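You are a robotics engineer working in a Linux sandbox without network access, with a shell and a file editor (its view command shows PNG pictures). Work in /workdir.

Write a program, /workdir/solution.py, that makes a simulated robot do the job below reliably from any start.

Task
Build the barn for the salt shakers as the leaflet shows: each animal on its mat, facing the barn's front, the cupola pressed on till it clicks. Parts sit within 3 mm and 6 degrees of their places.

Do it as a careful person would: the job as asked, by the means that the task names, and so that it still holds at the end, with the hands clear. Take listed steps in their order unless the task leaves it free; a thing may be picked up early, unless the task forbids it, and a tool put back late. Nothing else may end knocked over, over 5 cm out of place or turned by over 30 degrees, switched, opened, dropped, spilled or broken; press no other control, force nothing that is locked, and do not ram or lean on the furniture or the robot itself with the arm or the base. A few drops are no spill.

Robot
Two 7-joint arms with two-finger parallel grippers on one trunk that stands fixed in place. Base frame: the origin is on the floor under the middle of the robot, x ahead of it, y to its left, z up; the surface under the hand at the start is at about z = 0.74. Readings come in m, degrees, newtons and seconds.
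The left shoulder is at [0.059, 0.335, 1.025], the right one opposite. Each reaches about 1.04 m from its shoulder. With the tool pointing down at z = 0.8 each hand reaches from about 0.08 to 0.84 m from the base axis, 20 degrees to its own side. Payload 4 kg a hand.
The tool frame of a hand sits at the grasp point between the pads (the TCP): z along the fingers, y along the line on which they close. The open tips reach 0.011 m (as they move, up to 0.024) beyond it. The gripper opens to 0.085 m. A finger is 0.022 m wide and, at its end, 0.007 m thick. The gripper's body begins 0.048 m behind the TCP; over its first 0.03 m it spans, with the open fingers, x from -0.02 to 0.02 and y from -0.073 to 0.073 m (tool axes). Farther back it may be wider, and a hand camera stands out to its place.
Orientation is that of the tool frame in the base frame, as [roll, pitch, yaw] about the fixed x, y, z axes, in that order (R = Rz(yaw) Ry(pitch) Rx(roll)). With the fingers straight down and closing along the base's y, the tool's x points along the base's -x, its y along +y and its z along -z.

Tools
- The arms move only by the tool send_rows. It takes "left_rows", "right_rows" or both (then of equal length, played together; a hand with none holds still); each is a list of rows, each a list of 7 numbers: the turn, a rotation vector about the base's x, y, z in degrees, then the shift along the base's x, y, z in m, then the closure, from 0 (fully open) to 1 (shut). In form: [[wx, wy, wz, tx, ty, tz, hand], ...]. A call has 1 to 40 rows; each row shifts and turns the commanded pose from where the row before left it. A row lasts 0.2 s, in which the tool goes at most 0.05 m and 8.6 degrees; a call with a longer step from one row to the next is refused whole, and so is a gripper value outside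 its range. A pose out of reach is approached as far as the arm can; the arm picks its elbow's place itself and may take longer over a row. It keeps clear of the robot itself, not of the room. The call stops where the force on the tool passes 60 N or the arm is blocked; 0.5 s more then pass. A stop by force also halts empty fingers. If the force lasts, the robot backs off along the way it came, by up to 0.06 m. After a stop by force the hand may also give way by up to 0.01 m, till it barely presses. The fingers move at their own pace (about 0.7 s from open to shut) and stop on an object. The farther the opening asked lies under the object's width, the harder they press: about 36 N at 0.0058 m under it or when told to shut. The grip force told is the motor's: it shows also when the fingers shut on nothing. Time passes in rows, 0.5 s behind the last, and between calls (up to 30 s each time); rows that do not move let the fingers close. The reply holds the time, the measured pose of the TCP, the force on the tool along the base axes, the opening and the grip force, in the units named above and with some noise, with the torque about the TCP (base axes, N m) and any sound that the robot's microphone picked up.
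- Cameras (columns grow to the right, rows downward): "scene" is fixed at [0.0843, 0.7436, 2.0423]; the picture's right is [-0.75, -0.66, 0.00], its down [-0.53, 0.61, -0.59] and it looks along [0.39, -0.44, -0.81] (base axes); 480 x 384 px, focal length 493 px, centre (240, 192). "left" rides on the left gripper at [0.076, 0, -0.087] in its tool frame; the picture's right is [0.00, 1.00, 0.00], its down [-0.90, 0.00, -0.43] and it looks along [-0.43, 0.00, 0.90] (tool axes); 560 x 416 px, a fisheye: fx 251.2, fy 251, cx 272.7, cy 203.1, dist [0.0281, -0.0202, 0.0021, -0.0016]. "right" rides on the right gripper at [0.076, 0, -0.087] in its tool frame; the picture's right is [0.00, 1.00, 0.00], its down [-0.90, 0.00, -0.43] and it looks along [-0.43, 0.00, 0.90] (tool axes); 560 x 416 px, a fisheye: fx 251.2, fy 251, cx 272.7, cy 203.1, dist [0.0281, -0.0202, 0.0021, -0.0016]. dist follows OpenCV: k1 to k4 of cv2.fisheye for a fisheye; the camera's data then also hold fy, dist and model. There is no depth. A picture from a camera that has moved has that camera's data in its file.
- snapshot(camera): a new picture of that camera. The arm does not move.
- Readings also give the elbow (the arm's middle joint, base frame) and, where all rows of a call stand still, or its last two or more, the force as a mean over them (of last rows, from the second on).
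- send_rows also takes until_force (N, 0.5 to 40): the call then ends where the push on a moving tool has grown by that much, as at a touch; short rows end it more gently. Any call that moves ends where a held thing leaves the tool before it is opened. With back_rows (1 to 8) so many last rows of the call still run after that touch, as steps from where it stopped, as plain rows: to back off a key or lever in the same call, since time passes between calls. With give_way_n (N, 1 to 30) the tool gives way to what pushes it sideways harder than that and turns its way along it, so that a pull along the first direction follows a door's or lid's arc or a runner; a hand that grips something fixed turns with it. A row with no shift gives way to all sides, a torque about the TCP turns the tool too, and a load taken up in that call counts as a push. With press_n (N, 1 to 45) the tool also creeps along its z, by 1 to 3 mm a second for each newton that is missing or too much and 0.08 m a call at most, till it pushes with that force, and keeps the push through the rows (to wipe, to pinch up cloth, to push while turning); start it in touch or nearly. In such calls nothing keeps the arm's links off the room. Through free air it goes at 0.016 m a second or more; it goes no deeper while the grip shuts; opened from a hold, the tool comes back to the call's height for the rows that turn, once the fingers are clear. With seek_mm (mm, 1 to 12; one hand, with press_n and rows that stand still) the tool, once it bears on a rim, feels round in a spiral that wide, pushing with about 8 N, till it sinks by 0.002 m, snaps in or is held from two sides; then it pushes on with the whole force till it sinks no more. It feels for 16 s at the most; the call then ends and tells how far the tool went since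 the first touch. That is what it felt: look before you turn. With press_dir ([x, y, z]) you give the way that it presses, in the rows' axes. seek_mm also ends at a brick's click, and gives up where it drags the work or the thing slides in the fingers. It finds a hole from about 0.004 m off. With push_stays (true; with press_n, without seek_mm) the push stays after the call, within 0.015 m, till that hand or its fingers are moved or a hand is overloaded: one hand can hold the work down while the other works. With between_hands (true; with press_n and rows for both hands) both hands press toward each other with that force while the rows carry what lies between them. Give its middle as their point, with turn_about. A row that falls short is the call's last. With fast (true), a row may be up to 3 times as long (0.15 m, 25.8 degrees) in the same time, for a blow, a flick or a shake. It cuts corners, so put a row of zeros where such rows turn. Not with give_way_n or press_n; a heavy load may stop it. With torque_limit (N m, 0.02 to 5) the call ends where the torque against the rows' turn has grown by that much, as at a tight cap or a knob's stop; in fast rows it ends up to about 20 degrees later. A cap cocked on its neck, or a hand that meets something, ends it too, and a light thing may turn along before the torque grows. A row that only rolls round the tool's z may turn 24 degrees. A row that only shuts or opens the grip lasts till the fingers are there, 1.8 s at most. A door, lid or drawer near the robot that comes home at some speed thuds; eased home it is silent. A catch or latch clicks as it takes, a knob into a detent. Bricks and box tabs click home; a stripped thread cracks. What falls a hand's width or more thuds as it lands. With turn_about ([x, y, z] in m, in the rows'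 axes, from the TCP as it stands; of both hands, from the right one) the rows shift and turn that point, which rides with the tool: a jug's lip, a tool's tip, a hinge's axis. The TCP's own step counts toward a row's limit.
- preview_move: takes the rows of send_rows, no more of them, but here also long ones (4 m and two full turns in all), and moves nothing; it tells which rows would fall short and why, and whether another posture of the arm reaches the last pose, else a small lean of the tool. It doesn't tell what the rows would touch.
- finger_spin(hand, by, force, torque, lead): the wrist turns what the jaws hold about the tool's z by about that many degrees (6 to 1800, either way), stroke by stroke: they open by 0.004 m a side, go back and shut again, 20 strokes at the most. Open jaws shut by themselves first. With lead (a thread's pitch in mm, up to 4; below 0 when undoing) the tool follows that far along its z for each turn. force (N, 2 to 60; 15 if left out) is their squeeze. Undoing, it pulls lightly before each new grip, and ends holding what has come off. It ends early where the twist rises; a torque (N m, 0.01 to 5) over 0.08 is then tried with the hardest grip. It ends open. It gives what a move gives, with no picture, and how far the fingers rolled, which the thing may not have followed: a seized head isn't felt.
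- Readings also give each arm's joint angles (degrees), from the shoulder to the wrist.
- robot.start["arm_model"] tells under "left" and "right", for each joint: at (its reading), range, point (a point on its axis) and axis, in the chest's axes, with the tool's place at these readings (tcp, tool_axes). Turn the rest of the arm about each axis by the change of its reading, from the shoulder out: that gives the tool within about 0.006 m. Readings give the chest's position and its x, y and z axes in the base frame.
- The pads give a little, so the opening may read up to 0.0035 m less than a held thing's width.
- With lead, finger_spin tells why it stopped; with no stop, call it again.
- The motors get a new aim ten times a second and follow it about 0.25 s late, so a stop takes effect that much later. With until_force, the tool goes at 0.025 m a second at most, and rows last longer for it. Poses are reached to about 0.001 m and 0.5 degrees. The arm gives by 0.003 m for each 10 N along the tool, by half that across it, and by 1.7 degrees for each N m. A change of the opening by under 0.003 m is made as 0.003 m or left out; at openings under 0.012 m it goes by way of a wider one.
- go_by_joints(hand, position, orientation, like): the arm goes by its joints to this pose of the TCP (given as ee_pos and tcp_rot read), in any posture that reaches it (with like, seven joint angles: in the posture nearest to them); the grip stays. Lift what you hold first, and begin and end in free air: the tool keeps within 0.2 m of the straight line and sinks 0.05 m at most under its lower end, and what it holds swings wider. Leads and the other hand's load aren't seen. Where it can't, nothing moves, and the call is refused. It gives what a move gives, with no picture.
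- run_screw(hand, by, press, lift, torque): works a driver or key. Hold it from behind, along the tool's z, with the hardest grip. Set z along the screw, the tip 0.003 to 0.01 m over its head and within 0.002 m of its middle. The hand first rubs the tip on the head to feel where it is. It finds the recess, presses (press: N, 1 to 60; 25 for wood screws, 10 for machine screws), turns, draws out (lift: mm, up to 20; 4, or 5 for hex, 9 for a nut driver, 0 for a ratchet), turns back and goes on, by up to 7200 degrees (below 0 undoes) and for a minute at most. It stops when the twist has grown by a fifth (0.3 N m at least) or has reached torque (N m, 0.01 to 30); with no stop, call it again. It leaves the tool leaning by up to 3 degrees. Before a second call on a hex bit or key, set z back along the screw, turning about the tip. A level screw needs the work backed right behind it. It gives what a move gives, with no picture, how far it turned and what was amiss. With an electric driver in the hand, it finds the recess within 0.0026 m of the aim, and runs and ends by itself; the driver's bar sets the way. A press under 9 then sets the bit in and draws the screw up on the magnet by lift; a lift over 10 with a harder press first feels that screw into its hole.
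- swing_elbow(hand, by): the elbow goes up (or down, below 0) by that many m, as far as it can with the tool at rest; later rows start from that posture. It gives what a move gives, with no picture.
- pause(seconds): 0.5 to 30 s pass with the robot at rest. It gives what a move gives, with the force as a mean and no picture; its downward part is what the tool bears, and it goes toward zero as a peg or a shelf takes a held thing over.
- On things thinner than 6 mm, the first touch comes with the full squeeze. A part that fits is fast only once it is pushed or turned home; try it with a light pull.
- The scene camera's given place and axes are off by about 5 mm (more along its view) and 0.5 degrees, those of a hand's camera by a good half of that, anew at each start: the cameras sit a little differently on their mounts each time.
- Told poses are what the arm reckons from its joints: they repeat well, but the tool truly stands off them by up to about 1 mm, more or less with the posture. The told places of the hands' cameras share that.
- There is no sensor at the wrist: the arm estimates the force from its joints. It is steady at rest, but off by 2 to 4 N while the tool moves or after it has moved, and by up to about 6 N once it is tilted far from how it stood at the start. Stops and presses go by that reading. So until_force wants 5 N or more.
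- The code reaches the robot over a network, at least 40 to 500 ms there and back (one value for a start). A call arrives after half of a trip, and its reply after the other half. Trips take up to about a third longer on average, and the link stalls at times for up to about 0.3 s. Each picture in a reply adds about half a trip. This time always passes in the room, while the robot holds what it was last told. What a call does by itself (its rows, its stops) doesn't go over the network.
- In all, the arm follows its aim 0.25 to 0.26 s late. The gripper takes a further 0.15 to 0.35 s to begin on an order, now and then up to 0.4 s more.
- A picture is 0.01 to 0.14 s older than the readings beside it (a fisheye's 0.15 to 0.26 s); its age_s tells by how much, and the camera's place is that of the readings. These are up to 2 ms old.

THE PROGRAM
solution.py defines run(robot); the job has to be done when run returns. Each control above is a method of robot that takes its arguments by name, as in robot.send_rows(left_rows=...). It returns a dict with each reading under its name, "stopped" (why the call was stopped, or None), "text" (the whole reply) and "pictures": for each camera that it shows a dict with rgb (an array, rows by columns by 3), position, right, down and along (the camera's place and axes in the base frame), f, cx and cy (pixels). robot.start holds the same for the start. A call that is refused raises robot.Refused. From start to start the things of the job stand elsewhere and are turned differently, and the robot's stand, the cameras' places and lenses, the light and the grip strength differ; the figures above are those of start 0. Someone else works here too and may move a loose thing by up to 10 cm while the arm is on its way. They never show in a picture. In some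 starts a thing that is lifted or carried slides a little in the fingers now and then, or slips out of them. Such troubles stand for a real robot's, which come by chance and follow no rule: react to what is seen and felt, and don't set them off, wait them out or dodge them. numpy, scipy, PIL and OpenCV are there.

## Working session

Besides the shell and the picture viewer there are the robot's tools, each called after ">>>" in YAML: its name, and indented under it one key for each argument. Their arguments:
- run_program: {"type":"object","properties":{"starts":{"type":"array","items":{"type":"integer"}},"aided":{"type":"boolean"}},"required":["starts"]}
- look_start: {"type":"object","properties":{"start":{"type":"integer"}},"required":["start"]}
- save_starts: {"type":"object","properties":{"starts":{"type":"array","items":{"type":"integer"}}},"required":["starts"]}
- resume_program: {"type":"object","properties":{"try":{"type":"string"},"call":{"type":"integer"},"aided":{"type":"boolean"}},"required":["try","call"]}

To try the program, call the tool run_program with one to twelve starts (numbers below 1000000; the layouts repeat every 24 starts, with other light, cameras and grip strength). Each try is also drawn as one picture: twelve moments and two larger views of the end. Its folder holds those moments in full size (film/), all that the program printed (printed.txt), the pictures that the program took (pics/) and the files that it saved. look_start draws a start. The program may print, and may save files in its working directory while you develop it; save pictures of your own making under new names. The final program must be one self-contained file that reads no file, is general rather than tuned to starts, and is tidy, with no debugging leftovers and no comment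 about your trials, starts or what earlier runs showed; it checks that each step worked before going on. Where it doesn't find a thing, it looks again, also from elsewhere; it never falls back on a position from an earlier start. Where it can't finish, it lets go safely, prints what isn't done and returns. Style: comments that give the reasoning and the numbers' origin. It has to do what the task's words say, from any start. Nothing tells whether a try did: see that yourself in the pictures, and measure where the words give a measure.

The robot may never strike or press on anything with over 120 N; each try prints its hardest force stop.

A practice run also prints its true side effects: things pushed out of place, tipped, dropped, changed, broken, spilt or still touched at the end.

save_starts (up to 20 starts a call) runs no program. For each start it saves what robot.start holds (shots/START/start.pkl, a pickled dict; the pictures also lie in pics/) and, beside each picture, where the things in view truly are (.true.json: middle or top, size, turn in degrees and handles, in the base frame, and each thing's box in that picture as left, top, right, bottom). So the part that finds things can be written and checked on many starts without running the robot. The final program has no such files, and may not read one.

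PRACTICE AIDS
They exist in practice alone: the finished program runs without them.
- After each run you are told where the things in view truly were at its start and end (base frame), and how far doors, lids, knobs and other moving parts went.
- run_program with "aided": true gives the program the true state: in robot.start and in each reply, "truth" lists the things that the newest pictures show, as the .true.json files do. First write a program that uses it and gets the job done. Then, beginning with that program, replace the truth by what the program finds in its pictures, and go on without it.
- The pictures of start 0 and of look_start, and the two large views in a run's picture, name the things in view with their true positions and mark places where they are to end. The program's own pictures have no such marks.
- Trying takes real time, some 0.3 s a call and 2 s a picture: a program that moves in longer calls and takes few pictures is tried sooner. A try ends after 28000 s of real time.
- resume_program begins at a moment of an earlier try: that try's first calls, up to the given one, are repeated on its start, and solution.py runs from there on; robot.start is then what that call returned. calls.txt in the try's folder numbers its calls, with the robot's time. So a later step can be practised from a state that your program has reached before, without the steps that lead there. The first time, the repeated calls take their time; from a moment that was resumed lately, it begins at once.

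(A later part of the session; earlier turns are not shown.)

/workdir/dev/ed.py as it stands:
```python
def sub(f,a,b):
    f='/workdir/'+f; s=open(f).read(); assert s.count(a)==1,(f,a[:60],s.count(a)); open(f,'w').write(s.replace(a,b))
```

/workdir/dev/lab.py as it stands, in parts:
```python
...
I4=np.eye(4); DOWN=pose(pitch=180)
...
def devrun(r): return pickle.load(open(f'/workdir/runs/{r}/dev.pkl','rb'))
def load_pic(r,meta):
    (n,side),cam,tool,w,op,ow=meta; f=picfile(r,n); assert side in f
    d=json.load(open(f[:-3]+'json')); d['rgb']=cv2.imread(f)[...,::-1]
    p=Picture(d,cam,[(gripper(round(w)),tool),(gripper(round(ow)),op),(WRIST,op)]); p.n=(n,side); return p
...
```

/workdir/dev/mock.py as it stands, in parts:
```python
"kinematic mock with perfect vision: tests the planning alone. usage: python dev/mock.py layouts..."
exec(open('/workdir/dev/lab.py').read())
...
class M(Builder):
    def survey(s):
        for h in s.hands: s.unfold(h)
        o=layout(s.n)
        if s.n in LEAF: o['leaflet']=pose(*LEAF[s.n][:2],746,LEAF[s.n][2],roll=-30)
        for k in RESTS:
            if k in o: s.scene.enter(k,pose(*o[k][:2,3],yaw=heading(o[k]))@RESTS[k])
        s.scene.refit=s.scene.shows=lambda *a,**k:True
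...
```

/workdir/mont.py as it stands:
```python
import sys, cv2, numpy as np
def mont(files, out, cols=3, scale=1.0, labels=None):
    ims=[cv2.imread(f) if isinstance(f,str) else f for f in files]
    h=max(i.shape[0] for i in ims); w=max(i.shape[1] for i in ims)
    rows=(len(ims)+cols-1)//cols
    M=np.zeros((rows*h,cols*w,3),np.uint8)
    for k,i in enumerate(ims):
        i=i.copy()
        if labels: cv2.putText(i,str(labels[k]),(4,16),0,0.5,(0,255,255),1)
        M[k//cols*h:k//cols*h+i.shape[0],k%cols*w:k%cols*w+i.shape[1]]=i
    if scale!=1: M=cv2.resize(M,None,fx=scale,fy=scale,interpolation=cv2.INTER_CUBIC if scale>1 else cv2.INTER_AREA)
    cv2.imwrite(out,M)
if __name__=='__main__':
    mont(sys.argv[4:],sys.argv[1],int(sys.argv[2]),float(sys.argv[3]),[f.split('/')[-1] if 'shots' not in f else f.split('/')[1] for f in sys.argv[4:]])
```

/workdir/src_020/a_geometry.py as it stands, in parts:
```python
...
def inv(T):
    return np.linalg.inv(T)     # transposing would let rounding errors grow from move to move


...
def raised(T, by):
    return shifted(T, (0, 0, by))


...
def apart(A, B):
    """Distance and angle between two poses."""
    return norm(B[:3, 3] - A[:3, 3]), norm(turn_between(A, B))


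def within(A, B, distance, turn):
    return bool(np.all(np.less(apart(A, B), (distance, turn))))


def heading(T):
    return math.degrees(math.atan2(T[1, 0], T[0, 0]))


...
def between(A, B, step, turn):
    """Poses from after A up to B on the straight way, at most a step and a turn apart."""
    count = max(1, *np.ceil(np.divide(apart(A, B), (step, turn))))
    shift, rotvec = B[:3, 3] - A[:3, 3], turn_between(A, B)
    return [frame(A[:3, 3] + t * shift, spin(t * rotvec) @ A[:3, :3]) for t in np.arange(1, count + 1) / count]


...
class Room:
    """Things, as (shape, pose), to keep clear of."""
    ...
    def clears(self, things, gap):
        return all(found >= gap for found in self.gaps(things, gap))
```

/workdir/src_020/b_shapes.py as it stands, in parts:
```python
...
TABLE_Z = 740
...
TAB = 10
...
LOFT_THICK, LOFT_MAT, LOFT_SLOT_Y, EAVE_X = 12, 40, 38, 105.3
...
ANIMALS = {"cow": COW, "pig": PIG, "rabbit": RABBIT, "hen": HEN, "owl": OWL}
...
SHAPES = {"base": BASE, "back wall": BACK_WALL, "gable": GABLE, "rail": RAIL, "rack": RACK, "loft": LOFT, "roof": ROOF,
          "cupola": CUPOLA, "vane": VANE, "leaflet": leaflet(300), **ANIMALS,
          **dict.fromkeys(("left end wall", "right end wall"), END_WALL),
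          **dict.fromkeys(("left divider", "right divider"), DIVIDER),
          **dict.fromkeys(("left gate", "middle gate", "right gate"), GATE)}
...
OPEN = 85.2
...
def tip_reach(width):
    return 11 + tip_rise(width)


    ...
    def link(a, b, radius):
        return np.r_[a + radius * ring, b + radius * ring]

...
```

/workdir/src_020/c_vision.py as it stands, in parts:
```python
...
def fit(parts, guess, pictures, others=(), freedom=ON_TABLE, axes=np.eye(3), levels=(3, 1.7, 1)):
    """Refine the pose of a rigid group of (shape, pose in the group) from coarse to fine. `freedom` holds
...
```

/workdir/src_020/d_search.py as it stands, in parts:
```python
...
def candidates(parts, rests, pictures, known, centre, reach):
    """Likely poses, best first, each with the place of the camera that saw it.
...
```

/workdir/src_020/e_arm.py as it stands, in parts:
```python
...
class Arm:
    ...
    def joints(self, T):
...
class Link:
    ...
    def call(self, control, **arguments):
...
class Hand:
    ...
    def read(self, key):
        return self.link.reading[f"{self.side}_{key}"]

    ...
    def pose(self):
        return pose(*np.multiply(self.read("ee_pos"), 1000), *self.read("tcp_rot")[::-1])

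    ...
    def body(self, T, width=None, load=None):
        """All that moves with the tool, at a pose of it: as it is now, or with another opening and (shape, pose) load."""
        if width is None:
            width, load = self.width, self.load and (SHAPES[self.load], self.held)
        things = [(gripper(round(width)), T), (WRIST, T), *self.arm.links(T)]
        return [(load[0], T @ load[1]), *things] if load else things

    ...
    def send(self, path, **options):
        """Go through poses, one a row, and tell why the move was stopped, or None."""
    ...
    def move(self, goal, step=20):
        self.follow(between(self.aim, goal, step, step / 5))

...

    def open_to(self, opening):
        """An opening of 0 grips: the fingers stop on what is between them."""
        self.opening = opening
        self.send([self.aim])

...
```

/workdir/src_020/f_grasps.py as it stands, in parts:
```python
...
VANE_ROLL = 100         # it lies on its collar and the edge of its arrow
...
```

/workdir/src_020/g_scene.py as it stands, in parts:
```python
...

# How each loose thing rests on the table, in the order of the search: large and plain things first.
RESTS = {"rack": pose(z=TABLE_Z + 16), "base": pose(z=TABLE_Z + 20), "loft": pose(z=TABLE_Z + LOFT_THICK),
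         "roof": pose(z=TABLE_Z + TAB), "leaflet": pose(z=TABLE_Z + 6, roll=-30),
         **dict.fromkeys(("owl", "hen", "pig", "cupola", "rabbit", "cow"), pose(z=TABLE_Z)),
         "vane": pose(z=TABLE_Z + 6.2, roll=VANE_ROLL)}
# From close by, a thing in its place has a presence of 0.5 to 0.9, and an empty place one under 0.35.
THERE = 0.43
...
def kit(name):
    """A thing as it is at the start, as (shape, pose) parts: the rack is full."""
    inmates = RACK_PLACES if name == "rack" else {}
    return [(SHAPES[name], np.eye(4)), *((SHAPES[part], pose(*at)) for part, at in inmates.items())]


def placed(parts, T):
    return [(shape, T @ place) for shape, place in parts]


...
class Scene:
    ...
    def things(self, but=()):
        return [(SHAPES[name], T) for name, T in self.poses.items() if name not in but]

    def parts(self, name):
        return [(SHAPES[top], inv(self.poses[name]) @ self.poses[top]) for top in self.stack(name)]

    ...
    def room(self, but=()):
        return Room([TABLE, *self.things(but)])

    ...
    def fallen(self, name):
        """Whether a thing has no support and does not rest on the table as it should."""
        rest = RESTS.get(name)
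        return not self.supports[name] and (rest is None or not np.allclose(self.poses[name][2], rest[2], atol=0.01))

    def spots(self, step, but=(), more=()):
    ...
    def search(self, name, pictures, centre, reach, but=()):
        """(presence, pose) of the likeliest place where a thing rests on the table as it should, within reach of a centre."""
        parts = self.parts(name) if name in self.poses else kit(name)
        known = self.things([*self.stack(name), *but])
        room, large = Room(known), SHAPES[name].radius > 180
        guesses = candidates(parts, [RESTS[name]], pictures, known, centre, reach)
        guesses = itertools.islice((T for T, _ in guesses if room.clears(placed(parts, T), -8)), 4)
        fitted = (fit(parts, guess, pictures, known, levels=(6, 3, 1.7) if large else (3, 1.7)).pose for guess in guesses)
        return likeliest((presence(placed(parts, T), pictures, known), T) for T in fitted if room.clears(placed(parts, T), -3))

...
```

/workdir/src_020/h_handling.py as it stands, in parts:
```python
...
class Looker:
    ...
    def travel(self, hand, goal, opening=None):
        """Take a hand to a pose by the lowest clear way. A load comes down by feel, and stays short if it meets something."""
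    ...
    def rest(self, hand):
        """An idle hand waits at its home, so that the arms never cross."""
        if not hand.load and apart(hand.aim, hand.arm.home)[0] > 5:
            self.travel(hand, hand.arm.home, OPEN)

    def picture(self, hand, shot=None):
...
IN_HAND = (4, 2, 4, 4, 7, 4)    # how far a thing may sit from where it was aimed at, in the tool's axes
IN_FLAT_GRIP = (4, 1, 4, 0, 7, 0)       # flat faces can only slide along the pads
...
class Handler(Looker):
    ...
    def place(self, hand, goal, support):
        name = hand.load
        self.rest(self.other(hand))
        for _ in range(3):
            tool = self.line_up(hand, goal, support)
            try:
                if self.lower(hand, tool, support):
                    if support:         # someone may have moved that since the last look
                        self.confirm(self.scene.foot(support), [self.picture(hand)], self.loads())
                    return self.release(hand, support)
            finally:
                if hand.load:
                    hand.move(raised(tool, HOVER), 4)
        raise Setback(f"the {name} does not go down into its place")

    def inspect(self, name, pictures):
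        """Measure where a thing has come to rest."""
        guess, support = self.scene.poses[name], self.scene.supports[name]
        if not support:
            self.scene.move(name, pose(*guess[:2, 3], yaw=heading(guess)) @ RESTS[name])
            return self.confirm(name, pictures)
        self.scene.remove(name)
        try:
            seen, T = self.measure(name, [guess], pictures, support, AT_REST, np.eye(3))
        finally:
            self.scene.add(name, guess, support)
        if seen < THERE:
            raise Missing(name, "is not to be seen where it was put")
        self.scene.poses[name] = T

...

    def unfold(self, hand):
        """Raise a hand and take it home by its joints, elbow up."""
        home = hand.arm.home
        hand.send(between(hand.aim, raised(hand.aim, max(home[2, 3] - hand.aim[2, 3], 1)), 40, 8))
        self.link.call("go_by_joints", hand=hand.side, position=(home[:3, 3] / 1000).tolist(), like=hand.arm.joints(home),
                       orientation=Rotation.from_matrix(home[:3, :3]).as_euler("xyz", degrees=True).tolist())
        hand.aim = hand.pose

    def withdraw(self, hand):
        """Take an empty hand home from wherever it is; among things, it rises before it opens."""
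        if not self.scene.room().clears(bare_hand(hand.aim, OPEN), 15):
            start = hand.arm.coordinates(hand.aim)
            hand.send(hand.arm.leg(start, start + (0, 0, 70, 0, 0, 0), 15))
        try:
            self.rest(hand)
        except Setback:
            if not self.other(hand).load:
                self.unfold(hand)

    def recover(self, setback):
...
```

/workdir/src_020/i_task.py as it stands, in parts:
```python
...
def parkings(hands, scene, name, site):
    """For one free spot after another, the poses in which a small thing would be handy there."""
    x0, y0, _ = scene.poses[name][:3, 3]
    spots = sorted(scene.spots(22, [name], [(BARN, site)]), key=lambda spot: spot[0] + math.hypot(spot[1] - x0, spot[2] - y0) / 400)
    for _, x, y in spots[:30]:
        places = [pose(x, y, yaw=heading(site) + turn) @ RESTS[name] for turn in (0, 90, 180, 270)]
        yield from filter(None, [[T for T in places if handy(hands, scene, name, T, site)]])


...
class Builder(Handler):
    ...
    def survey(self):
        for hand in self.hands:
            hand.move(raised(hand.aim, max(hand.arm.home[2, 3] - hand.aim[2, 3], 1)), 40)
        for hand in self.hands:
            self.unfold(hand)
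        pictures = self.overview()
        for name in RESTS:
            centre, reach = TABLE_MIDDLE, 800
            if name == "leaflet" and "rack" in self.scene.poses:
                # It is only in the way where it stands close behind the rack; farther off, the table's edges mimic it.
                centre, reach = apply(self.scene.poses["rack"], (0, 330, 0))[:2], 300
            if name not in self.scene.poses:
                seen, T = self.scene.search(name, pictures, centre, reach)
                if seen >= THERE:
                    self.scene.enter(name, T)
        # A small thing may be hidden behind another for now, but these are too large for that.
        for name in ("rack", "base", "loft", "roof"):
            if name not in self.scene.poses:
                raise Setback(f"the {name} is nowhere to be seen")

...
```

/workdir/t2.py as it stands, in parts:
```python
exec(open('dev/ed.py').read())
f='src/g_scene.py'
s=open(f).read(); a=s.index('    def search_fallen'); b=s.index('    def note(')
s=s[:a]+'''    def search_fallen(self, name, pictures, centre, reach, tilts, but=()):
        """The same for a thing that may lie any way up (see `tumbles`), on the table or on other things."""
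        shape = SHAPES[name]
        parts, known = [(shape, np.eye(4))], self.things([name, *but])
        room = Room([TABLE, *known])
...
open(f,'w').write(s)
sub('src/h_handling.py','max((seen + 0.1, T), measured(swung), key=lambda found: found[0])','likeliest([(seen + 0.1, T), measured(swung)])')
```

```bash
cd /workdir && cat src/c_vision.py src/d_search.py
```

```text
# ----------------------------------------------------------------------------
# Vision: draw the shapes where they are thought to be, and move them until the
# drawing's edges lie on the picture's. Edges are taken relative to the colours
# around them, so that neither exposure nor colour cast changes them.
# ----------------------------------------------------------------------------

FISHEYE_REACH = 1.10    # rad off the axis at which the fisheye's round frame begins


class Picture:
    """A hand camera's picture, with the true pose of the camera and what rode on the hand."""

    def __init__(self, data, camera, riders, blur=0.8):
        self.rgb = np.float32(data["rgb"])
        self.lens = {key: data[key] for key in ("f", "fy", "cx", "cy", "dist")}
        self.camera, self.riders, self.blur = camera, riders, blur

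    def pixels(self, rays):
        """Where rays (in the camera's axes) meet the picture, and whether they do."""
        lens = self.lens
        off = np.hypot(rays[..., 0], rays[..., 1]) + 1e-9
        theta = np.arctan2(off, rays[..., 2])
        bent = theta * np.polyval([*lens["dist"][::-1], 1], theta * theta) / off
        u, v = lens["f"] * bent * rays[..., 0] + lens["cx"] - 0.5, lens["fy"] * bent * rays[..., 1] + lens["cy"] - 0.5
        height, width = self.rgb.shape[:2]
        inside = (theta < FISHEYE_REACH) & (u > 1) & (v > 1) & (u < width - 2) & (v < height - 2)
        return np.float32(u), np.float32(v), inside

    def shows(self, points):
        return self.pixels(apply(inv(self.camera), points))[2]

    def move(self, by):
        """Take the picture to have been made from a slightly different pose."""
        self.camera, self.riders = by @ self.camera, [(shape, by @ T) for shape, T in self.riders]


class View:
    """A pinhole camera with square pixels of `pitch` rad; pixel (0, 0) looks along (left, top, 1)."""

    def __init__(self, eye, pitch, left, top, width, height):
        self.eye, self.pitch, self.left, self.top = eye, pitch, left, top
        self.width, self.height = width, height
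        self.x = np.float32(left + pitch * np.arange(width))[None, :]
        self.y = np.float32(top + pitch * np.arange(height))[:, None]

    def finer(self, times):
        inset = self.pitch * (1 - 1 / times) / 2
        return View(self.eye, self.pitch / times, self.left - inset, self.top - inset,
                    self.width * times, self.height * times)

    def rays(self):
        return np.dstack(np.broadcast_arrays(self.x, self.y, np.float32(1)))

    def window(self, points):
        """Rows and columns that cover points given in the view's axes, or None."""
        depth = points[:, 2]
        if depth.max() <= 1:
            return None
        if depth.min() <= 1:
            return slice(0, self.height), slice(0, self.width)
        at = (points[:, :2] / depth[:, None] - (self.left, self.top)) / self.pitch
        (c0, r0), (c1, r1) = np.maximum(at.min(0), 0), np.minimum(at.max(0) + 1, (self.width, self.height))
        return (slice(int(r0), int(r1)), slice(int(c0), int(c1))) if int(c0) < int(c1) and int(r0) < int(r1) else None

    def take(self, picture):
        """The picture as this view would have taken it, and where it has any."""
        u, v, inside = picture.pixels(self.rays() @ np.float32(self.eye[:3, :3].T @ picture.camera[:3, :3]))
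        shrink = self.pitch * picture.lens["f"]
        rgb = cv2.GaussianBlur(picture.rgb, (0, 0), 0.35 * shrink) if shrink > 1.5 else picture.rgb
        return cv2.remap(rgb, u, v, cv2.INTER_CUBIC, borderMode=cv2.BORDER_REPLICATE), inside


def aimed(origin, target):
    """A camera pose that looks at the target, with the world's up at the picture's top."""
    along = unit(target - origin)
    right = unit(np.cross(along + (1e-4, 0, 0), (0, 0, 1)))
    right = unit(right - along * (right @ along))
    return frame(origin, np.c_[right, np.cross(along, right), along])


def draw(view, things):
    """Colour, inverse depth and index (-1 for bare table) of the (shape, pose) things."""
    size = view.height, view.width
    colour, light = np.empty((*size, 3), np.float32), np.ones(size, np.float32)
    colour[:] = TABLE_GREY
    near, owner = np.zeros(size, np.float32), np.full(size, -1, np.int16)
    for index, (shape, T) in enumerate(things):
        eye = inv(T) @ view.eye
        seen = inv(eye)
        if view.window(apply(seen, shape.corners)) is None:
            continue
        for solid in shape.solids:
            window = view.window(apply(seen, solid.corners))
            if window is None:
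                continue
            x, y = view.x[:, window[1]], view.y[window[0]]
            if solid.paint:
                rows, columns = np.nonzero(owner[window] == index)
                points = np.c_[x[0, columns], y[rows, 0], np.ones(len(rows))] / near[window][rows, columns, None]
                inside = solid.outside(apply(eye, points)) < 0
                colour[window][rows[inside], columns[inside]] = solid.colour
                continue
            hit = solid.cast(eye, x, y)
            if hit is not None:
                ahead = hit[0] > near[window]
                near[window][ahead], owner[window][ahead], colour[window][ahead] = hit[0][ahead], index, solid.colour
                # The room is lit from above: in the pictures an upright face has 0.68 of a top's brightness.
                light[window][ahead] = 0.68 + 0.32 * (hit[1](ahead) @ T[2, :3]) if shape.shaded else 1
    return colour * light[..., None], near, owner


# Brightness and two colour differences. Colour counts more, since shadows leave it alone.
OPPONENTS = np.float32([[1 / 3, 1 / 3, 1 / 3], [1.2, -1.2, 0], [0.5, 0.5, -1]])


def slopes(image):
    return [cv2.Sobel(image, cv2.CV_32F, *order, scale=1 / 8) for order in ((1, 0), (0, 1))]


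def edges(rgb, blur):
    """Six gradients a pixel, scaled so that any clear edge has about the same strength."""
    level = cv2.blur(cv2.blur(rgb, (21, 21)), (21, 21)) + 25       # the 25 keeps grain out of the blacks
    g = np.dstack([(s / level) @ OPPONENTS.T for s in slopes(cv2.GaussianBlur(rgb, (0, 0), blur))])
    return g / np.sqrt(cv2.GaussianBlur((g * g).sum(2), (0, 0), 2.5) + 0.025 ** 2)[..., None]


def grown(mask, by):
    return cv2.dilate(np.uint8(mask), cv2.getStructuringElement(cv2.MORPH_ELLIPSE, (2 * by + 1,) * 2)) > 0


def framing(picture, things, coarseness):
    """A view that holds what a picture shows of some things, or None. Coarseness 1 keeps the picture's detail."""
    points = np.concatenate([apply(T, shape.skin(12)) for shape, T in things])
    points = points[picture.shows(points)]
    if len(points) < 4:
        return None
    origin = picture.camera[:3, 3]
    towards = points - origin
    eye = aimed(origin, origin + (towards / np.linalg.norm(towards, axis=1, keepdims=True)).mean(0))
    local = apply(inv(eye), points)
    flat = np.clip(local[:, :2] / np.maximum(local[:, 2:], 1), -1.6, 1.6)
    pitch = coarseness / picture.lens["f"]
    margin = 8 * pitch + 0.02
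    low, span = flat.min(0) - margin, np.ptp(flat, axis=0) + 2 * margin
    pitch = max(pitch, coarseness * math.sqrt(span.prod() / 150000))
    return View(eye, pitch, *low, *(int(s / pitch) for s in span))


class Match:
    """The drawn edges of some things in one picture, as 3D points that can be moved over it."""

    CELL = 7    # px; within a cell the drawn and the seen edges are taken to differ by one factor

    def __init__(self, picture, things, others, coarseness):
        self.count = 0
        view = self.view = framing(picture, things, coarseness)
        if view is None:
            return
        times = int(np.clip(math.sqrt(120000 / (view.width * view.height)), 1, 3))
        colour, near, owner = draw(view.finer(times), things + others + picture.riders)
        size = view.width, view.height
        own = (owner >= 0) & (owner < len(things))
        own_near = cv2.resize(cv2.dilate(near * own, np.ones((times, times), np.uint8)), size, interpolation=cv2.INTER_NEAREST_EXACT)
        other_near = cv2.resize(near * ~own, size, interpolation=cv2.INTER_NEAREST_EXACT)
        rgb, inside = view.take(picture)
        # An edge moves with the surface in front. Where that is another thing's, it tells nothing of ours.
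        spread = cv2.dilate(own_near, cv2.getStructuringElement(cv2.MORPH_ELLIPSE, (7, 7)))
        usable = (spread > 0) & ~grown((other_near > 1.04 * spread) & (spread > 0) | ~inside, 3)
        self.rgb, self.drawn = rgb, cv2.resize(colour, size, interpolation=cv2.INTER_AREA)
        self.seen = edges(rgb, 0.8)
        drawn = edges(self.drawn, math.hypot(0.8, picture.blur / (view.pitch * picture.lens["f"])))
        strength = cv2.GaussianBlur((drawn * drawn).sum(2), (0, 0), 1)
        rows, columns = np.nonzero(usable & (strength > 0.15))
        self.count = len(rows)
        if self.count == 0:
            return
        self.edges = drawn[rows, columns]
        self.slopes = np.stack([s[rows, columns] for s in slopes(drawn)], -1)
        self.points = apply(view.eye, view.rays()[rows, columns] / spread[rows, columns, None])
        self.cells = np.unique(rows // self.CELL * 10000 + columns // self.CELL, return_inverse=True)[1]

    def compare(self, move):
        """The seen edges under the points after a move, and the points in the view's axes."""
        view = self.view
        local = apply(inv(view.eye) @ move, self.points)
        at = np.float32((local[:, :2] / local[:, 2:] - (view.left, view.top)) / view.pitch)
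        at = np.pad(at, ((0, -len(at) % 64), (0, 0))).reshape(-1, 64, 2)
        seen = [cv2.remap(self.seen[..., k:k + 3], at, None, cv2.INTER_CUBIC) for k in (0, 3)]
        return np.dstack(seen).reshape(-1, 6)[:self.count], local

    def step(self, move, pivot):
        """Gauss-Newton's matrix and right side for a further shift and turn in the axes of `pivot`."""
        seen, local = self.compare(move)
        cells = self.cells
        both, drawn2, seen2 = (np.bincount(cells, (a * b).sum(1)) for a, b in
                               ((seen, self.edges), (self.edges, self.edges), (seen, seen)))
        gain = np.clip(both / drawn2, 0, 1.5)
        misfit = (seen2 - gain * both) / np.bincount(cells)
        weight = (1 / (0.1 + np.maximum(misfit, 0)))[cells]
        gain = gain[cells]
        pivot = inv(self.view.eye) @ pivot
        axes = pivot[:3, :3].T
        motion = np.concatenate([np.broadcast_to(axes, (self.count, 3, 3)),
                                 np.cross(axes, (local - pivot[:3, 3])[:, None]) * (math.pi / 180)], 1)
        flow = (motion[..., :2] - motion[..., 2:] * (local[:, :2] / local[:, 2:])[:, None]) \
            / (local[:, 2, None, None] * self.view.pitch)
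        J = (self.slopes @ flow.transpose(0, 2, 1) * (gain * np.sqrt(weight))[:, None, None]).reshape(-1, 6)
        residual = ((seen - gain[:, None] * self.edges) * np.sqrt(weight)[:, None]).ravel()
        return J.T @ J, -J.T @ residual, (flow * flow).sum(2).mean(0) ** 0.5

    def sums(self, move):
        seen = self.compare(move)[0]
        return np.array([(seen * self.edges).sum(), (self.edges ** 2).sum(), (seen ** 2).sum()])


class Fit:
    """What a fit found: the pose, how well its edges agree (-1 to 1), how many pixels
    took part, and the standard deviations (mm and degrees) that remain."""

    def __init__(self, T, score=0.0, count=0, doubt=np.full(6, np.inf)):
        self.pose, self.score, self.count, self.doubt = T, score, count, doubt


ON_TABLE = (30, 30, 0, 0, 0, 30)
SHARED_PIXELS = 60      # neighbouring pixels err together: this many count as one measurement


def fit(parts, guess, pictures, others=(), freedom=ON_TABLE, axes=np.eye(3), levels=(3, 1.7, 1)):
    """Refine the pose of a rigid group of (shape, pose in the group) from coarse to fine. `freedom` holds
    the standard deviations of the guess: shifts along and turns about `axes`, 0 for what is known."""
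    free = np.flatnonzero(freedom)
    prior = 1 / np.array(freedom, float)[free] ** 2
    T, gone = guess, np.zeros(6)
    for coarseness in levels:
        things = [(shape, T @ place) for shape, place in parts]
        matches = [m for m in (Match(p, things, list(others), coarseness) for p in pictures) if m.count > 20]
        if not matches:
            return Fit(T)
        drawn_at = inv(T)
        for _ in range(12):
            steps = [m.step(T @ drawn_at, frame(T[:3, 3], axes)) for m in matches]
            H = sum(s[0] for s in steps)[np.ix_(free, free)] / SHARED_PIXELS + np.diag(prior)
            delta = np.zeros(6)
            delta[free] = np.linalg.solve(H, sum(s[1] for s in steps)[free] / SHARED_PIXELS - prior * gone[free])
            pixels = max(norm(s[2] * delta) for s in steps)
            delta *= min(1, 1.5 / (pixels + 1e-9))
            gone += delta
            T = frame(T[:3, 3] + axes @ delta[:3], spin(axes @ delta[3:]) @ T[:3, :3])
            if pixels < 0.03:
                break
    both, drawn2, seen2 = sum(m.sums(T @ drawn_at) for m in matches)
    doubt = np.zeros(6)
    doubt[free] = np.sqrt(np.diag(np.linalg.inv(H)))
    return Fit(T, both / math.sqrt(drawn2 * seen2 + 1e-9), sum(m.count for m in matches), doubt)


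# ----------------------------------------------------------------------------
# Search: slide drawings of a thing over a picture that has been bent into a
# view straight down. Such a view changes slowly with the thing's distance from
# the point under the camera and not at all with its bearing, so one set of
# drawings serves a whole ring of tiles.
# ----------------------------------------------------------------------------

TILE = 80       # px; a drawing takes the middle half, which leaves half a tile to slide over


def overhead(origin, drop, grain, ahead, size):
    """A view straight down with pixels of `grain` mm at `drop` below, centred `ahead` along x."""
    half = grain * (size - 1) / 2
    return View(frame(origin, np.diag([1, -1, -1])), grain / drop, (ahead - half) / drop, -half / drop, size, size)


def spectrum(edge_image, weight):
    return fft.rfft2(np.dstack([edge_image, weight]).transpose(2, 0, 1))


def unexplained(picture, view, known):
    """The picture's edges in a view, less those that the known things account for."""
    rgb, inside = view.take(picture)
    colour, _, owner = draw(view, known + picture.riders)
    seen, drawn = edges(rgb, 1.0), edges(colour, 1.2)
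    both, drawn2 = (cv2.GaussianBlur((e * drawn).sum(2), (0, 0), 1.5) for e in (seen, drawn))
    seen -= np.clip(both / (drawn2 + 0.02), 0, 1.5)[..., None] * drawn
    return seen * ~grown(~inside | (owner >= len(known)), 2)[..., None]


class Pattern:
    """The looks of a group of (shape, pose) parts in one way of resting on the table."""

    def __init__(self, parts, rest):
        corners = np.concatenate([apply(rest @ place, shape.corners) for shape, place in parts])
        self.middle = (corners.min(0) + corners.max(0)) / 2
        self.radius = norm(np.ptp(corners, axis=0)) / 2
        self.parts, self.centred = parts, shifted(rest, -self.middle)
        self.grain = max(2.2, self.radius / 20)
        self.turns = 24 if self.radius < 60 else 40
        # Tiles lie half a tile apart, or closer for a thing so tall that its looks change quickly.
        self.stride = TILE // 2 if np.ptp(corners[:, 2]) < 200 else 6
        self.drawn = {}

    def drawings(self, drop, ahead):
        """Spectra of the group's edges and outline, turned step by step, `ahead` of a camera."""
        if (drop, ahead) in self.drawn:
            return self.drawn[drop, ahead]
        view = overhead((0, 0, drop), drop, self.grain, ahead, TILE).finer(2)
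        spectra = []
        for yaw in np.arange(self.turns) * 360 / self.turns:
            T = pose(ahead, yaw=yaw) @ self.centred
            colour, _, owner = draw(view, [(shape, T @ place) for shape, place in self.parts])
            e = edges(cv2.resize(colour, (TILE, TILE), interpolation=cv2.INTER_AREA), 1.1)
            spectra.append(spectrum(e / norm(e), np.float32(grown(owner[::2, ::2] >= 0, 2))).conj())
        return self.drawn.setdefault((drop, ahead), np.complex64(spectra))

    def sightings(self, picture, known, centre, reach):
        """(score, pose) of the best match in each tile of a picture within reach of a centre."""
        origin = picture.camera[:3, 3]
        drop, span = origin[2] - self.middle[2], self.grain * self.stride
        if drop < 60:
            return []
        # Look out to where the table is seen at 35 degrees.
        rings = int(min(1.4 * drop, norm(centre[:2] - origin[:2]) + reach) / span + 1.5)
        size = 2 * rings * self.stride + TILE
        seen = unexplained(picture, overhead(origin, drop, self.grain, 0, size), known)
        shifts = np.arange(-self.stride // 2, self.stride // 2 + 1)
        found = []
        for ring in range(rings):
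            bearings = math.ceil(2 * math.pi * (ring + 0.3)) if ring else 1
            for bearing in np.arange(bearings) * 360 / bearings:
                tile = pose(*origin[:2], self.middle[2], bearing) @ pose(ring * span)
                if norm(tile[:2, 3] - centre[:2]) > reach + 0.7 * span or not picture.shows(tile[:3, 3]):
                    continue
                turn = tile[:2, :2].T          # the picture's rows run against y
                start = (size - 1) / 2 + turn @ (np.array([ring * self.stride, 0]) - (TILE - 1) / 2)
                across, down = (cv2.warpAffine(seen[..., k:k + 3], np.c_[turn, start], (TILE, TILE),
                                               flags=cv2.INTER_LINEAR | cv2.WARP_INVERSE_MAP) for k in (0, 3))
                e = np.dstack([a * across + b * down for a, b in np.float32(turn.T)])
                product = spectrum(e, (e * e).sum(2)) * self.drawings(1.2 ** round(math.log(drop, 1.2)), ring * span)
                both, energy = (fft.irfft2(p)[:, shifts][:, :, shifts] for p in (product[:, :6].sum(1), product[:, 6]))
                score = both / np.sqrt(np.abs(energy) + 20)
                step, row, column = np.unravel_index(score.argmax(), score.shape)
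                T = tile @ pose(self.grain * shifts[column], -self.grain * shifts[row], yaw=step * 360 / self.turns)
                if norm(T[:2, 3] - centre[:2]) < reach:
                    found.append((float(score.max()), T @ self.centred))
        return found


def candidates(parts, rests, pictures, known, centre, reach):
    """Likely poses, best first, each with the place of the camera that saw it.
    A sighting counts more where another picture agrees with it."""
    found = []
    for rest in rests:
        pattern = Pattern(parts, rest)
        found += [(score, index, T) for index, picture in enumerate(pictures)
                  for score, T in pattern.sightings(picture, known, centre, reach)]
    found = sorted(found, key=lambda f: -f[0])[:60]
    close = max(12, pattern.radius / 6)

    def backing(index, T):
        return max((s for s, i, U in found if i != index and norm(U[:3, 3] - T[:3, 3]) < close), default=0)
    kept = []
    for _, index, T in sorted(found, key=lambda f: -f[0] - 0.5 * backing(*f[1:])):
        if not any(within(T, U, close, 25) for U, _ in kept):
            kept.append((T, pictures[index].camera[:3, 3]))
    return kept


def presence(things, pictures, others, doubt=0):
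    """How well (-1 to 1) the things account for what the others leave unexplained where they stand.
    The less of them the pictures show, the nearer this is to `doubt`."""
    sums = np.zeros(3)
    for picture in pictures:
        view = framing(picture, things, 1.5)
        if view is None:
            continue
        rgb, inside = view.take(picture)
        (without, _, hider), (colour, _, owner) = (draw(view, picture.riders + others + more) for more in ([], things))
        seen, without, drawn = edges(rgb, 0.8), edges(without, 1.1), edges(colour, 1.1)
        change = ((drawn - without) ** 2).sum(2) > 0.05
        change &= ~grown(~inside | (owner >= 0) & (owner < len(picture.riders)), 2)
        seen, drawn = (seen - 0.8 * without)[change], (drawn - without)[change]
        sums += (seen * drawn).sum(), (seen * seen).sum(), (drawn * drawn).sum()
    # The 25 is the strength of a few mm of edge: a scrap that happens to fit proves nothing.
    return (sums[0] + 25 * doubt) / math.sqrt((sums[1] + 25) * (sums[2] + 25))
```

```bash
cd /workdir && cat > t.py <<'EOF'
import re,glob,numpy as np
for d in sorted(glob.glob('/workdir/runs/020*')+glob.glob('/workdir/runs/019*')):
    last={}
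    for l in open(d+'/log.txt'):
        m=re.search(r'^ *(\d+).*   \. ([lr]) (\S+).*?\[([^]]*)\] F.* q \[([^]]*)\](.*)',l)
        if m:
            q=[int(x) for x in m[5].split()]; h=m[2]
            if h in last and (q[1]<-2)!=(last[h][1][1]<-2): print(d[-7:],h,m[1],'IN ' if q[1]<-2 else 'OUT',last[h][0],last[h][1],'->',np.array(m[4].split(),float).round(),q)
            last[h]=(np.array(m[4].split(),float).round(),q)
EOF
python t.py | cut -c1-190
```

```text
start15 r 472 IN  [ 370. -491. 1111.] [-16, 5, 13, 90, -1, 86, 59] -> [ 431. -138. 1097.] [9, -9, -21, 117, 9, 35, 89]
start15 r 484 OUT [ 431. -138. 1097.] [9, -9, -21, 117, 9, 35, 89] -> [ 370. -490. 1111.] [-14, 5, 15, 90, -1, 86, 59]
start46 r 350 IN  [ 369. -490. 1110.] [0, 4, 30, 91, -2, 86, 60] -> [ 380. -174. 1011.] [27, -3, 0, 120, 1, 45, 98]
start46 r 358 OUT [ 380. -174. 1011.] [27, -3, 0, 120, 1, 45, 98] -> [ 410. -147.  917.] [8, 11, -6, 132, -52, 21, 135]
start47 l 519 IN  [ 369.  490. 1111.] [-55, 7, -32, 89, 4, 86, 54] -> [ 426.   58. 1105.] [-49, -4, -68, 109, -35, 44, -54]
start47 l 529 OUT [ 426.   58. 1105.] [-49, -4, -68, 109, -35, 44, -54] -> [ 369.  490. 1111.] [-59, 7, -35, 89, 4, 86, 53]
start50 r 385 IN  [ 342. -102.  866.] [90, 39, 58, 111, -18, 54, 4] -> [ 369. -490. 1110.] [85, -26, 83, 91, 25, 92, 28]
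start51 r 354 IN  [ 370. -490. 1110.] [-80, 12, -64, 88, 11, 86, 46] -> [ 508.  -64. 1000.] [-87, -32, -113, 109, -3, 25, 111]
start51 r 365 OUT [ 508.  -64. 1000.] [-87, -32, -113, 109, -3, 25, 111] -> [ 370. -490. 1109.] [-80, 13, -65, 88, 12, 87, 44]
start51 l 549 IN  [ 370.  490. 1111.] [-76, 10, -58, 88, 9, 86, 48] -> [ 433.   68. 1104.] [-63, -36, -77, 102, -22, 52, 87]
start51 l 559 OUT [ 433.   68. 1104.] [-63, -36, -77, 102, -22, 52, 87] -> [ 370.  490. 1111.] [-78, 11, -61, 88, 10, 86, 47]
start53 r 473 IN  [ 370. -490. 1111.] [30, 7, 67, 91, -7, 86, 67] -> [ 334. -159. 1010.] [69, -10, 37, 124, 2, 46, 117]
start53 r 486 OUT [ 336. -159. 1008.] [69, -10, 38, 124, 1, 46, 118] -> [469.  99. 980.] [85, 48, 28, 73, 36, 70, 64]
start53 l 521 IN  [ 370.  490. 1110.] [-82, 14, -68, 88, 12, 87, 44] -> [ 413.  138. 1045.] [-90, -12, -77, 128, -69, 60, 44]
start53 l 568 OUT [ 370.  490. 1110.] [-148, -19, -95, 88, -19, 90, 83] -> [ 374.  122. 1072.] [-90, 25, -116, 127, -14, 28, 120]
start53 l 581 IN  [ 374.  122. 1072.] [-90, 25, -116, 127, -14, 28, 120] -> [ 371.  490. 1109.] [-148, -20, -93, 88, -20, 91, 85]
start60 l 490 IN  [330. 149. 870.] [87, 32, 54, 119, -10, 48, 1] -> [ 370.  489. 1110.] [84, -22, 86, 91, 22, 90, 32]
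```

```bash
cd /workdir && cat > t.py <<'EOF'
exec(open('dev/ed.py').read())
# 1. posture
sub('src/h_handling.py','''        if not hand.load and apart(hand.aim, hand.arm.home)[0] > 5:
            self.travel(hand, hand.arm.home, OPEN)
''','''        if hand.load:
            return
        home, other = hand.arm.home, self.other(hand)
        if apart(hand.aim, home)[0] > 5:
            self.travel(hand, home, OPEN)
        # Choosing the elbow's place from move to move, the robot can wind the arm up until its first joint is at its stop.
        first, second = hand.read("joint angles")[:2]
        if (second < 0 or abs(first - hand.arm.joints(home)[0]) > 50) and Room(other.body(other.aim)).clears(hand.body(home), 150):
            with contextlib.suppress(Setback):
                hand.unfold()
''')
sub('src/h_handling.py','''    def unfold(self, hand):
        """Raise a hand and take it home by its joints, elbow up."""
        home = hand.arm.home
        hand.send(between(hand.aim, raised(hand.aim, max(home[2, 3] - hand.aim[2, 3], 1)), 40, 8))
        self.link.call("go_by_joints", hand=hand.side, position=(home[:3, 3] / 1000).tolist(), like=hand.arm.joints(home),
                       orientation=Rotation.from_matrix(home[:3, :3]).as_euler("xyz", degrees=True).tolist())
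        hand.aim = hand.pose

''','')
sub('src/h_handling.py','''                self.unfold(hand)
''','''                hand.rise()
                hand.unfold()
''')
sub('src/e_arm.py','''    def open_to(self, opening):''','''    def rise(self):
        """Go straight up to the height of the home, or as far as the arm can."""
        self.send(between(self.aim, raised(self.aim, max(self.arm.home[2, 3] - self.aim[2, 3], 1)), 40, 8))

    def unfold(self):
        """Go home by the joints, elbow up. That way is not straight, so the hand has to be high up."""
        home = self.arm.home
        self.link.call("go_by_joints", hand=self.side, position=(home[:3, 3] / 1000).tolist(), like=self.arm.joints(home),
                       orientation=Rotation.from_matrix(home[:3, :3]).as_euler("xyz", degrees=True).tolist())
        self.aim = self.pose

    def open_to(self, opening):''')
sub('src/i_task.py','''            hand.move(raised(hand.aim, max(hand.arm.home[2, 3] - hand.aim[2, 3], 1)), 40)
        for hand in self.hands:
            self.unfold(hand)
''','''            hand.rise()
        for hand in self.hands:
            hand.unfold()
''')
sub('dev/mock.py',"for h in s.hands: s.unfold(h)","for h in s.hands: h.unfold()")
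# 2. rests
sub('src/g_scene.py','''# How each loose thing rests on the table, in the order of the search: large and plain things first.
RESTS = {"rack": pose(z=TABLE_Z + 16), "base": pose(z=TABLE_Z + 20), "loft": pose(z=TABLE_Z + LOFT_THICK),
         "roof": pose(z=TABLE_Z + TAB), "leaflet": pose(z=TABLE_Z + 6, roll=-30),
         **dict.fromkeys(("owl", "hen", "pig", "cupola", "rabbit", "cow"), pose(z=TABLE_Z)),
         "vane": pose(z=TABLE_Z + 6.2, roll=VANE_ROLL)}
''','''# How each loose thing can rest on the table, first as it is laid out. Large and plain things come first, for the search.
RESTS = {"rack": [pose(z=TABLE_Z + 16)], "base": [pose(z=TABLE_Z + 20)], "loft": [pose(z=TABLE_Z + LOFT_THICK)],
         "roof": [pose(z=TABLE_Z + TAB)], "leaflet": [pose(z=TABLE_Z + 6, roll=-30)],
         **dict.fromkeys(("owl", "hen", "pig", "cupola", "rabbit", "cow"), [pose(z=TABLE_Z)]),
         "vane": [pose(z=TABLE_Z + 6.2, roll=roll) for roll in (VANE_ROLL, -VANE_ROLL)]}
''')
sub('src/g_scene.py','''        rest = RESTS.get(name)
        return not self.supports[name] and (rest is None or not np.allclose(self.poses[name][2], rest[2], atol=0.01))
''','''        return not (self.supports[name] or any(np.allclose(self.poses[name][2], rest[2], atol=0.01) for rest in RESTS.get(name, ())))
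''')
sub('src/g_scene.py','''        parts = self.parts(name) if name in self.poses else kit(name)
''','''        parts, rests = (self.parts(name), RESTS[name]) if name in self.poses else (kit(name), RESTS[name][:1])
''')
sub('src/g_scene.py','''        guesses = candidates(parts, [RESTS[name]], pictures, known, centre, reach)
        guesses = itertools.islice((T for T, _ in guesses if room.clears(placed(parts, T), -8)), 4)
''','''        guesses = [T for rest in rests for T, _ in itertools.islice(
            (seen for seen in candidates(parts, [rest], pictures, known, centre, reach) if room.clears(placed(parts, seen[0]), -8)), 4)]
''')
sub('src/h_handling.py','''            self.scene.move(name, pose(*guess[:2, 3], yaw=heading(guess)) @ RESTS[name])
''','''            rest = max(RESTS[name], key=lambda rest: rest[2, :3] @ guess[2, :3])
            self.scene.move(name, pose(*guess[:2, 3], yaw=heading(guess)) @ rest)
''')
sub('src/i_task.py','''@ RESTS[name] for turn in (0, 90, 180, 270)]''','''@ rest for turn in (0, 90, 180, 270) for rest in RESTS[name]]''')
sub('dev/mock.py',"@RESTS[k])","@RESTS[k][0])")
EOF
python t.py && grep -n "RESTS" src/*.py dev/survey_test.py | cut -c1-170
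```

```text
src/g_scene.py:8:RESTS = {"rack": [pose(z=TABLE_Z + 16)], "base": [pose(z=TABLE_Z + 20)], "loft": [pose(z=TABLE_Z + LOFT_THICK)],
src/g_scene.py:107:        return not (self.supports[name] or any(np.allclose(self.poses[name][2], rest[2], atol=0.01) for rest in RESTS.get(name, ())))
src/g_scene.py:149:        parts, rests = (self.parts(name), RESTS[name]) if name in self.poses else (kit(name), RESTS[name][:1])
src/g_scene.py:182:        best = self.search(name, pictures, centre, reach, but) if name in RESTS else (0, None)
src/h_handling.py:340:            rest = max(RESTS[name], key=lambda rest: rest[2, :3] @ guess[2, :3])
src/i_task.py:71:        places = [pose(x, y, yaw=heading(site) + turn) @ rest for turn in (0, 90, 180, 270) for rest in RESTS[name]]
src/i_task.py:129:        for name in RESTS:
```

```bash
cd /workdir && grep -v "   \. " runs/020_start45/log.txt | sed -n '/===== vane/,$p' | cut -c1-190 | head -60
```

```text
 468 1143.1 ===== vane
 468 1143.1 plan vane ('2.3', 'left', array([ 418.8, -267.4,  827.5])) cpu 2
 471 1153.5 refit vane True p0.68 moved [-0.8 -0.1 -0.7 -0. ] at [313.9  30.5 746.2  72.9]
 471 1153.5 GRIP vane left tip [ 0.  -5.6 -4.2] w 12.0 lean 8 open 32 margin 7.5
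 474 1158.6 refit vane True p0.81 moved [-0.3 -0.  -0.1  0. ] at [313.7  30.3 746.2  72.7]
 485 1183.2 measure vane views [484, 485] p0.72 shift [  0.7 -15.8  -7.1   4.6   1.9   0.3] rel 
 485 1183.2 GRIP vane right tip [-20.6   0.   14.8] w 3.0 lean 50 open 13 margin 1.9
 490 1193.9 !! grip the vane let the fingers close to 0 mm, not to 3
 490 1193.9 !! fit_in the vane let the fingers close to 0 mm, not to 3
 490 1193.9 !!!!! RECOVER vane the vane let the fingers close to 0 mm, not to 3
 496 1212.6 measure vane views [495, 496] p0.58 shift [-0.7 -6.9 -8.5 -1.8 -7.1 -3.7] rel 
 496 1212.6 !! recover the vane sits so in the fingers that the other hand cannot take it
 496 1212.6 !!!!! RECOVER vane the vane sits so in the fingers that the other hand cannot take it
 500 1225.3 !! recover the vane has slipped out of the fingers
 500 1225.3 !!!!! RECOVER vane the vane has slipped out of the fingers
 509 1248.3 search vane ([],) p0.73 (array([ 439.3, -206.9,  746.2,   30.3]), array([ 0. ,  1. , -0.2])) cpu 1
 509 1248.3 shows right end wall True p0.89
 509 1248.3 shows right gate True p0.81
 509 1248.3 shows loft True p0.64
 509 1248.3 shows roof True p0.64
 509 1248.3 ===== vane
 509 1248.3 plan vane ('2.3', 'right', array([ 358.9, -278.7,  827.5])) cpu 1
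 513 1261.9 refit vane True p0.74 moved [-0.5 -0.1 -0.4  0.3] at [ 438.7 -206.8  746.2   28.6]
 513 1261.9 GRIP vane right tip [ 0.  -5.6 -4.2] w 12.0 lean 8 open 32 margin 7.5
 516 1267.2 refit vane True p0.75 moved [ 0.1  0.   0.1 -0. ] at [ 438.8 -206.9  746.2   28.9]
 526 1290.0 measure vane views [525, 526] p0.34 shift [ 1.1 -0.   0.8  0.4 -1.4 -0.5] rel 
 526 1290.0 measure vane views [525, 526] p0.40 shift [ 1.3  0.7 -3.4 46.4 -0.8  0.2] rel 
 526 1290.0 GRIP vane left tip [-17.4   0.   14.8] w 3.0 lean 46 open 23 margin 7.9
 534 1311.6 !! fit_in the vane has slipped out of the fingers
 534 1311.6 !!!!! RECOVER vane the vane has slipped out of the fingers
 544 1343.7 search vane ([],) p0.32 (array([ 449.3, -173.6,  746.2,  -15.6]), array([ 0. ,  1. , -0.2])) cpu 1
 544 1343.7 search vane ((), []) p0.00 (array([ 358.4, -278.8,  985.1, -170.6]), array([-0.2,  0.7,  0.7])) cpu 0
 544 1343.7 search vane ((1,), []) p0.47 (array([ 446.9, -173.3,  764.2, -108.7]), array([ 0.1, -0.1, -1. ])) cpu 6
 544 1343.7 search vane ((2, 3), []) p0.55 (array([ 449.8, -176.3,  744.3,  -84.7]), array([0.7, 0.3, 0.6])) cpu 14
 544 1343.7 shows back wall True p0.79
 544 1343.7 shows right end wall True p0.88
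 544 1343.7 shows right gate True p0.78
 544 1343.7 shows rabbit True p0.57
 544 1343.7 shows loft True p0.65
 544 1343.7 shows gable True p1.00
 544 1343.7 shows rail True p0.59
 544 1343.7 shows roof True p0.74
 544 1343.7 ===== vane
 544 1343.7 plan vane ('1.2', 'right', None) cpu 0
 547 1374.7 refit vane False p0.28 moved [ 0.  0. -0. -0.] at [ 449.8 -176.3  744.3  -84.7]
 547 1374.7 !! take the vane is not where it was
 547 1374.7 !! fit_in the vane is not where it was
 547 1374.7 !!!!! RECOVER vane the vane is not where it was
 556 1396.1 shows back wall True p0.95
 556 1396.1 shows right end wall True p0.89
 556 1396.1 shows right gate True p0.83
 556 1396.1 shows rabbit True p0.57
 556 1396.1 shows loft True p0.67
 556 1396.1 shows gable True p1.00
 556 1396.1 shows rail True p0.72
 556 1396.1 shows roof True p0.70
 556 1396.1 search vane ([],) p0.76 (array([ 448.7, -174.6,  746.2,  165.2]), array([ 0. ,  1. , -0.2])) cpu 1
 556 1396.1 shows back wall True p0.95
 556 1396.1 shows right end wall True p0.89
 556 1396.1 shows right divider True p0.51
```

```bash
cd /workdir && cat > t.py <<'EOF'
exec(open('dev/lab.py').read())
import random
# ranking schemes on recorded load measurements
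cases=[]
for r in ['020_start45','020_start44','020_start53','020_start51','019_start4','019_start33']:
    E=devrun(r)['events']
    for i,e in enumerate(E):
        if e['kind']=='guess' and e['loads'] and not (i and E[i-1]['kind']=='measure' and E[i-1]['n']==e['n']):
            res=[x for x in E[i:] if x['kind']=='measure' and x['n']==e['n']]
            if res: cases.append((r,e,res[-1]['T']))
print(len(cases))
random.seed(1)
cases=[c for c in cases if c[1]['name']=='vane']+random.sample([c for c in cases if c[1]['name']!='vane'],14)
for r,e,old in cases:
    name=e['name']; P=[load_pic(r,m) for m in e['pics']]; sc=Scene(); sc.poses,sc.supports=e['poses'],e['supports']
    tool,w=e['pics'][0][2],e['pics'][0][3]; T0=e['T']
    flat=name not in (*ANIMALS,'cupola') and not(name=='vane' and w>8) and w<35
    fr=IN_FLAT_GRIP if flat else IN_HAND; thing=[(SHAPES[name],I4)]
    pads=tool@pose(z=tip_reach(w)-(3 if name=='vane' and w>8 else 10))
    G=[(a,s) for a in (0,-15,15,-35,35,-55,55,-80,80) for s in (0,8)]+[(0,15)]
    g=[raised(pads@pose(pitch=a)@inv(pads)@T0,-s) for a,s in G]
    t=time.process_time(); f1=[fit(thing,x,P,sc.things(),fr,tool[:3,:3],levels=(5,)) for x in g]; t1=time.process_time()-t
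    f2=[fit(thing,x.pose,P,sc.things(),fr,tool[:3,:3],levels=(3,1.7)) for x in f1]; t2=time.process_time()-t-t1
    o=np.argsort([-x.score for x in f1]); b=int(np.argmax([x.score for x in f2]))
    first=next(k for k,i in enumerate(o) if within(f2[i].pose,f2[b].pose,1.5,3))
    other=max([x.score for x in f2 if not within(x.pose,f2[b].pose,4,10)],default=0)
    print(r[-7:],e['n'],'%-14s'%name,'w%.0f'%w,'best',G[b],'%.2f other %.2f'%(f2[b].score,other),'rank',first,'vs old %.1f %.1f'%apart(old,f2[b].pose),'cpu %.1f %.1f'%(t1,t2),flush=True)
EOF
timeout 560 python t.py
```

```text
153
start45 485 vane           w12 best (-35, 0) 0.85 other 0.76 rank 2 vs old 12.9 38.0 cpu 0.5 1.4
start45 496 vane           w12 best (0, 8) 0.56 other 0.54 rank 2 vs old 0.7 3.0 cpu 0.4 1.2
start45 526 vane           w12 best (0, 0) 0.51 other 0.38 rank 0 vs old 2.5 6.3 cpu 0.3 0.7
start45 572 vane           w12 best (0, 0) 0.62 other 0.38 rank 0 vs old 1.7 3.8 cpu 0.5 1.0
start44 39 vane           w12 best (0, 0) 0.80 other 0.73 rank 2 vs old 0.3 0.4 cpu 0.3 0.8
start53 558 vane           w12 best (-35, 0) 0.70 other 0.65 rank 1 vs old 0.1 0.6 cpu 0.4 1.1
start53 570 vane           w3 best (0, 0) 0.77 other 0.56 rank 1 vs old 0.3 1.2 cpu 0.4 1.0
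start53 573 vane           w3 best (0, 0) 0.81 other 0.51 rank 0 vs old 0.1 0.2 cpu 0.4 0.9
start51 58 vane           w12 best (0, 0) 0.69 other 0.63 rank 1 vs old 0.3 0.4 cpu 0.3 0.8
start51 540 vane           w12 best (0, 0) 0.65 other 0.55 rank 2 vs old 0.1 1.2 cpu 0.4 1.2
start51 551 vane           w3 best (0, 0) 0.60 other 0.41 rank 0 vs old 0.7 0.1 cpu 0.3 0.7
_start4 96 vane           w12 best (0, 0) 0.66 other 0.57 rank 2 vs old 0.4 1.2 cpu 0.3 0.7
_start4 688 vane           w12 best (0, 0) 0.78 other 0.43 rank 0 vs old 0.2 0.4 cpu 0.4 0.8
_start4 702 vane           w3 best (0, 0) 0.86 other 0.61 rank 0 vs old 0.7 0.5 cpu 0.5 1.1
start33 624 vane           w3 best (0, 0) 0.76 other 0.53 rank 3 vs old 0.3 0.4 cpu 0.5 1.0
start44 329 loft           w10 best (15, 0) 0.87 other 0.35 rank 0 vs old 0.3 0.0 cpu 1.1 3.8
start45 363 hen            w16 best (0, 0) 0.52 other 0.45 rank 0 vs old 0.6 1.3 cpu 0.6 1.7
start53 476 rail           w6 best (0, 0) 0.84 other 0.61 rank 0 vs old 0.5 0.3 cpu 0.8 2.1
start44 234 left divider   w8 best (0, 0) 0.64 other 0.55 rank 2 vs old 0.9 0.2 cpu 0.5 1.2
start33 342 left divider   w8 best (0, 0) 0.74 other 0.60 rank 3 vs old 0.4 0.0 cpu 0.5 1.3
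start33 75 pig            w29 best (0, 0) 0.60 other 0.46 rank 0 vs old 0.3 0.4 cpu 0.3 1.0
start33 182 left end wall  w8 best (0, 0) 0.80 other 0.41 rank 0 vs old 0.5 0.0 cpu 0.5 1.7
_start4 238 cow            w21 best (0, 0) 0.55 other 0.46 rank 1 vs old 0.6 0.5 cpu 0.6 1.6
start53 256 rabbit         w20 best (0, 0) 0.49 other 0.36 rank 0 vs old 0.9 4.1 cpu 0.5 1.2
start44 128 left end wall  w8 best (0, 0) 0.80 other 0.45 rank 0 vs old 0.7 0.1 cpu 0.5 1.7
start33 248 rabbit         w20 best (0, 0) 0.65 other 0.30 rank 0 vs old 0.8 1.2 cpu 0.5 1.4
start45 168 rabbit         w20 best (0, 0) 0.67 other 0.45 rank 0 vs old 0.9 0.9 cpu 0.5 1.3
_start4 281 rabbit         w20 best (0, 0) 0.63 other 0.31 rank 0 vs old 0.4 0.6 cpu 0.5 1.2
_start4 585 owl            w34 best (0, 0) 0.65 other 0.53 rank 0 vs old 0.5 1.3 cpu 0.5 1.4
```

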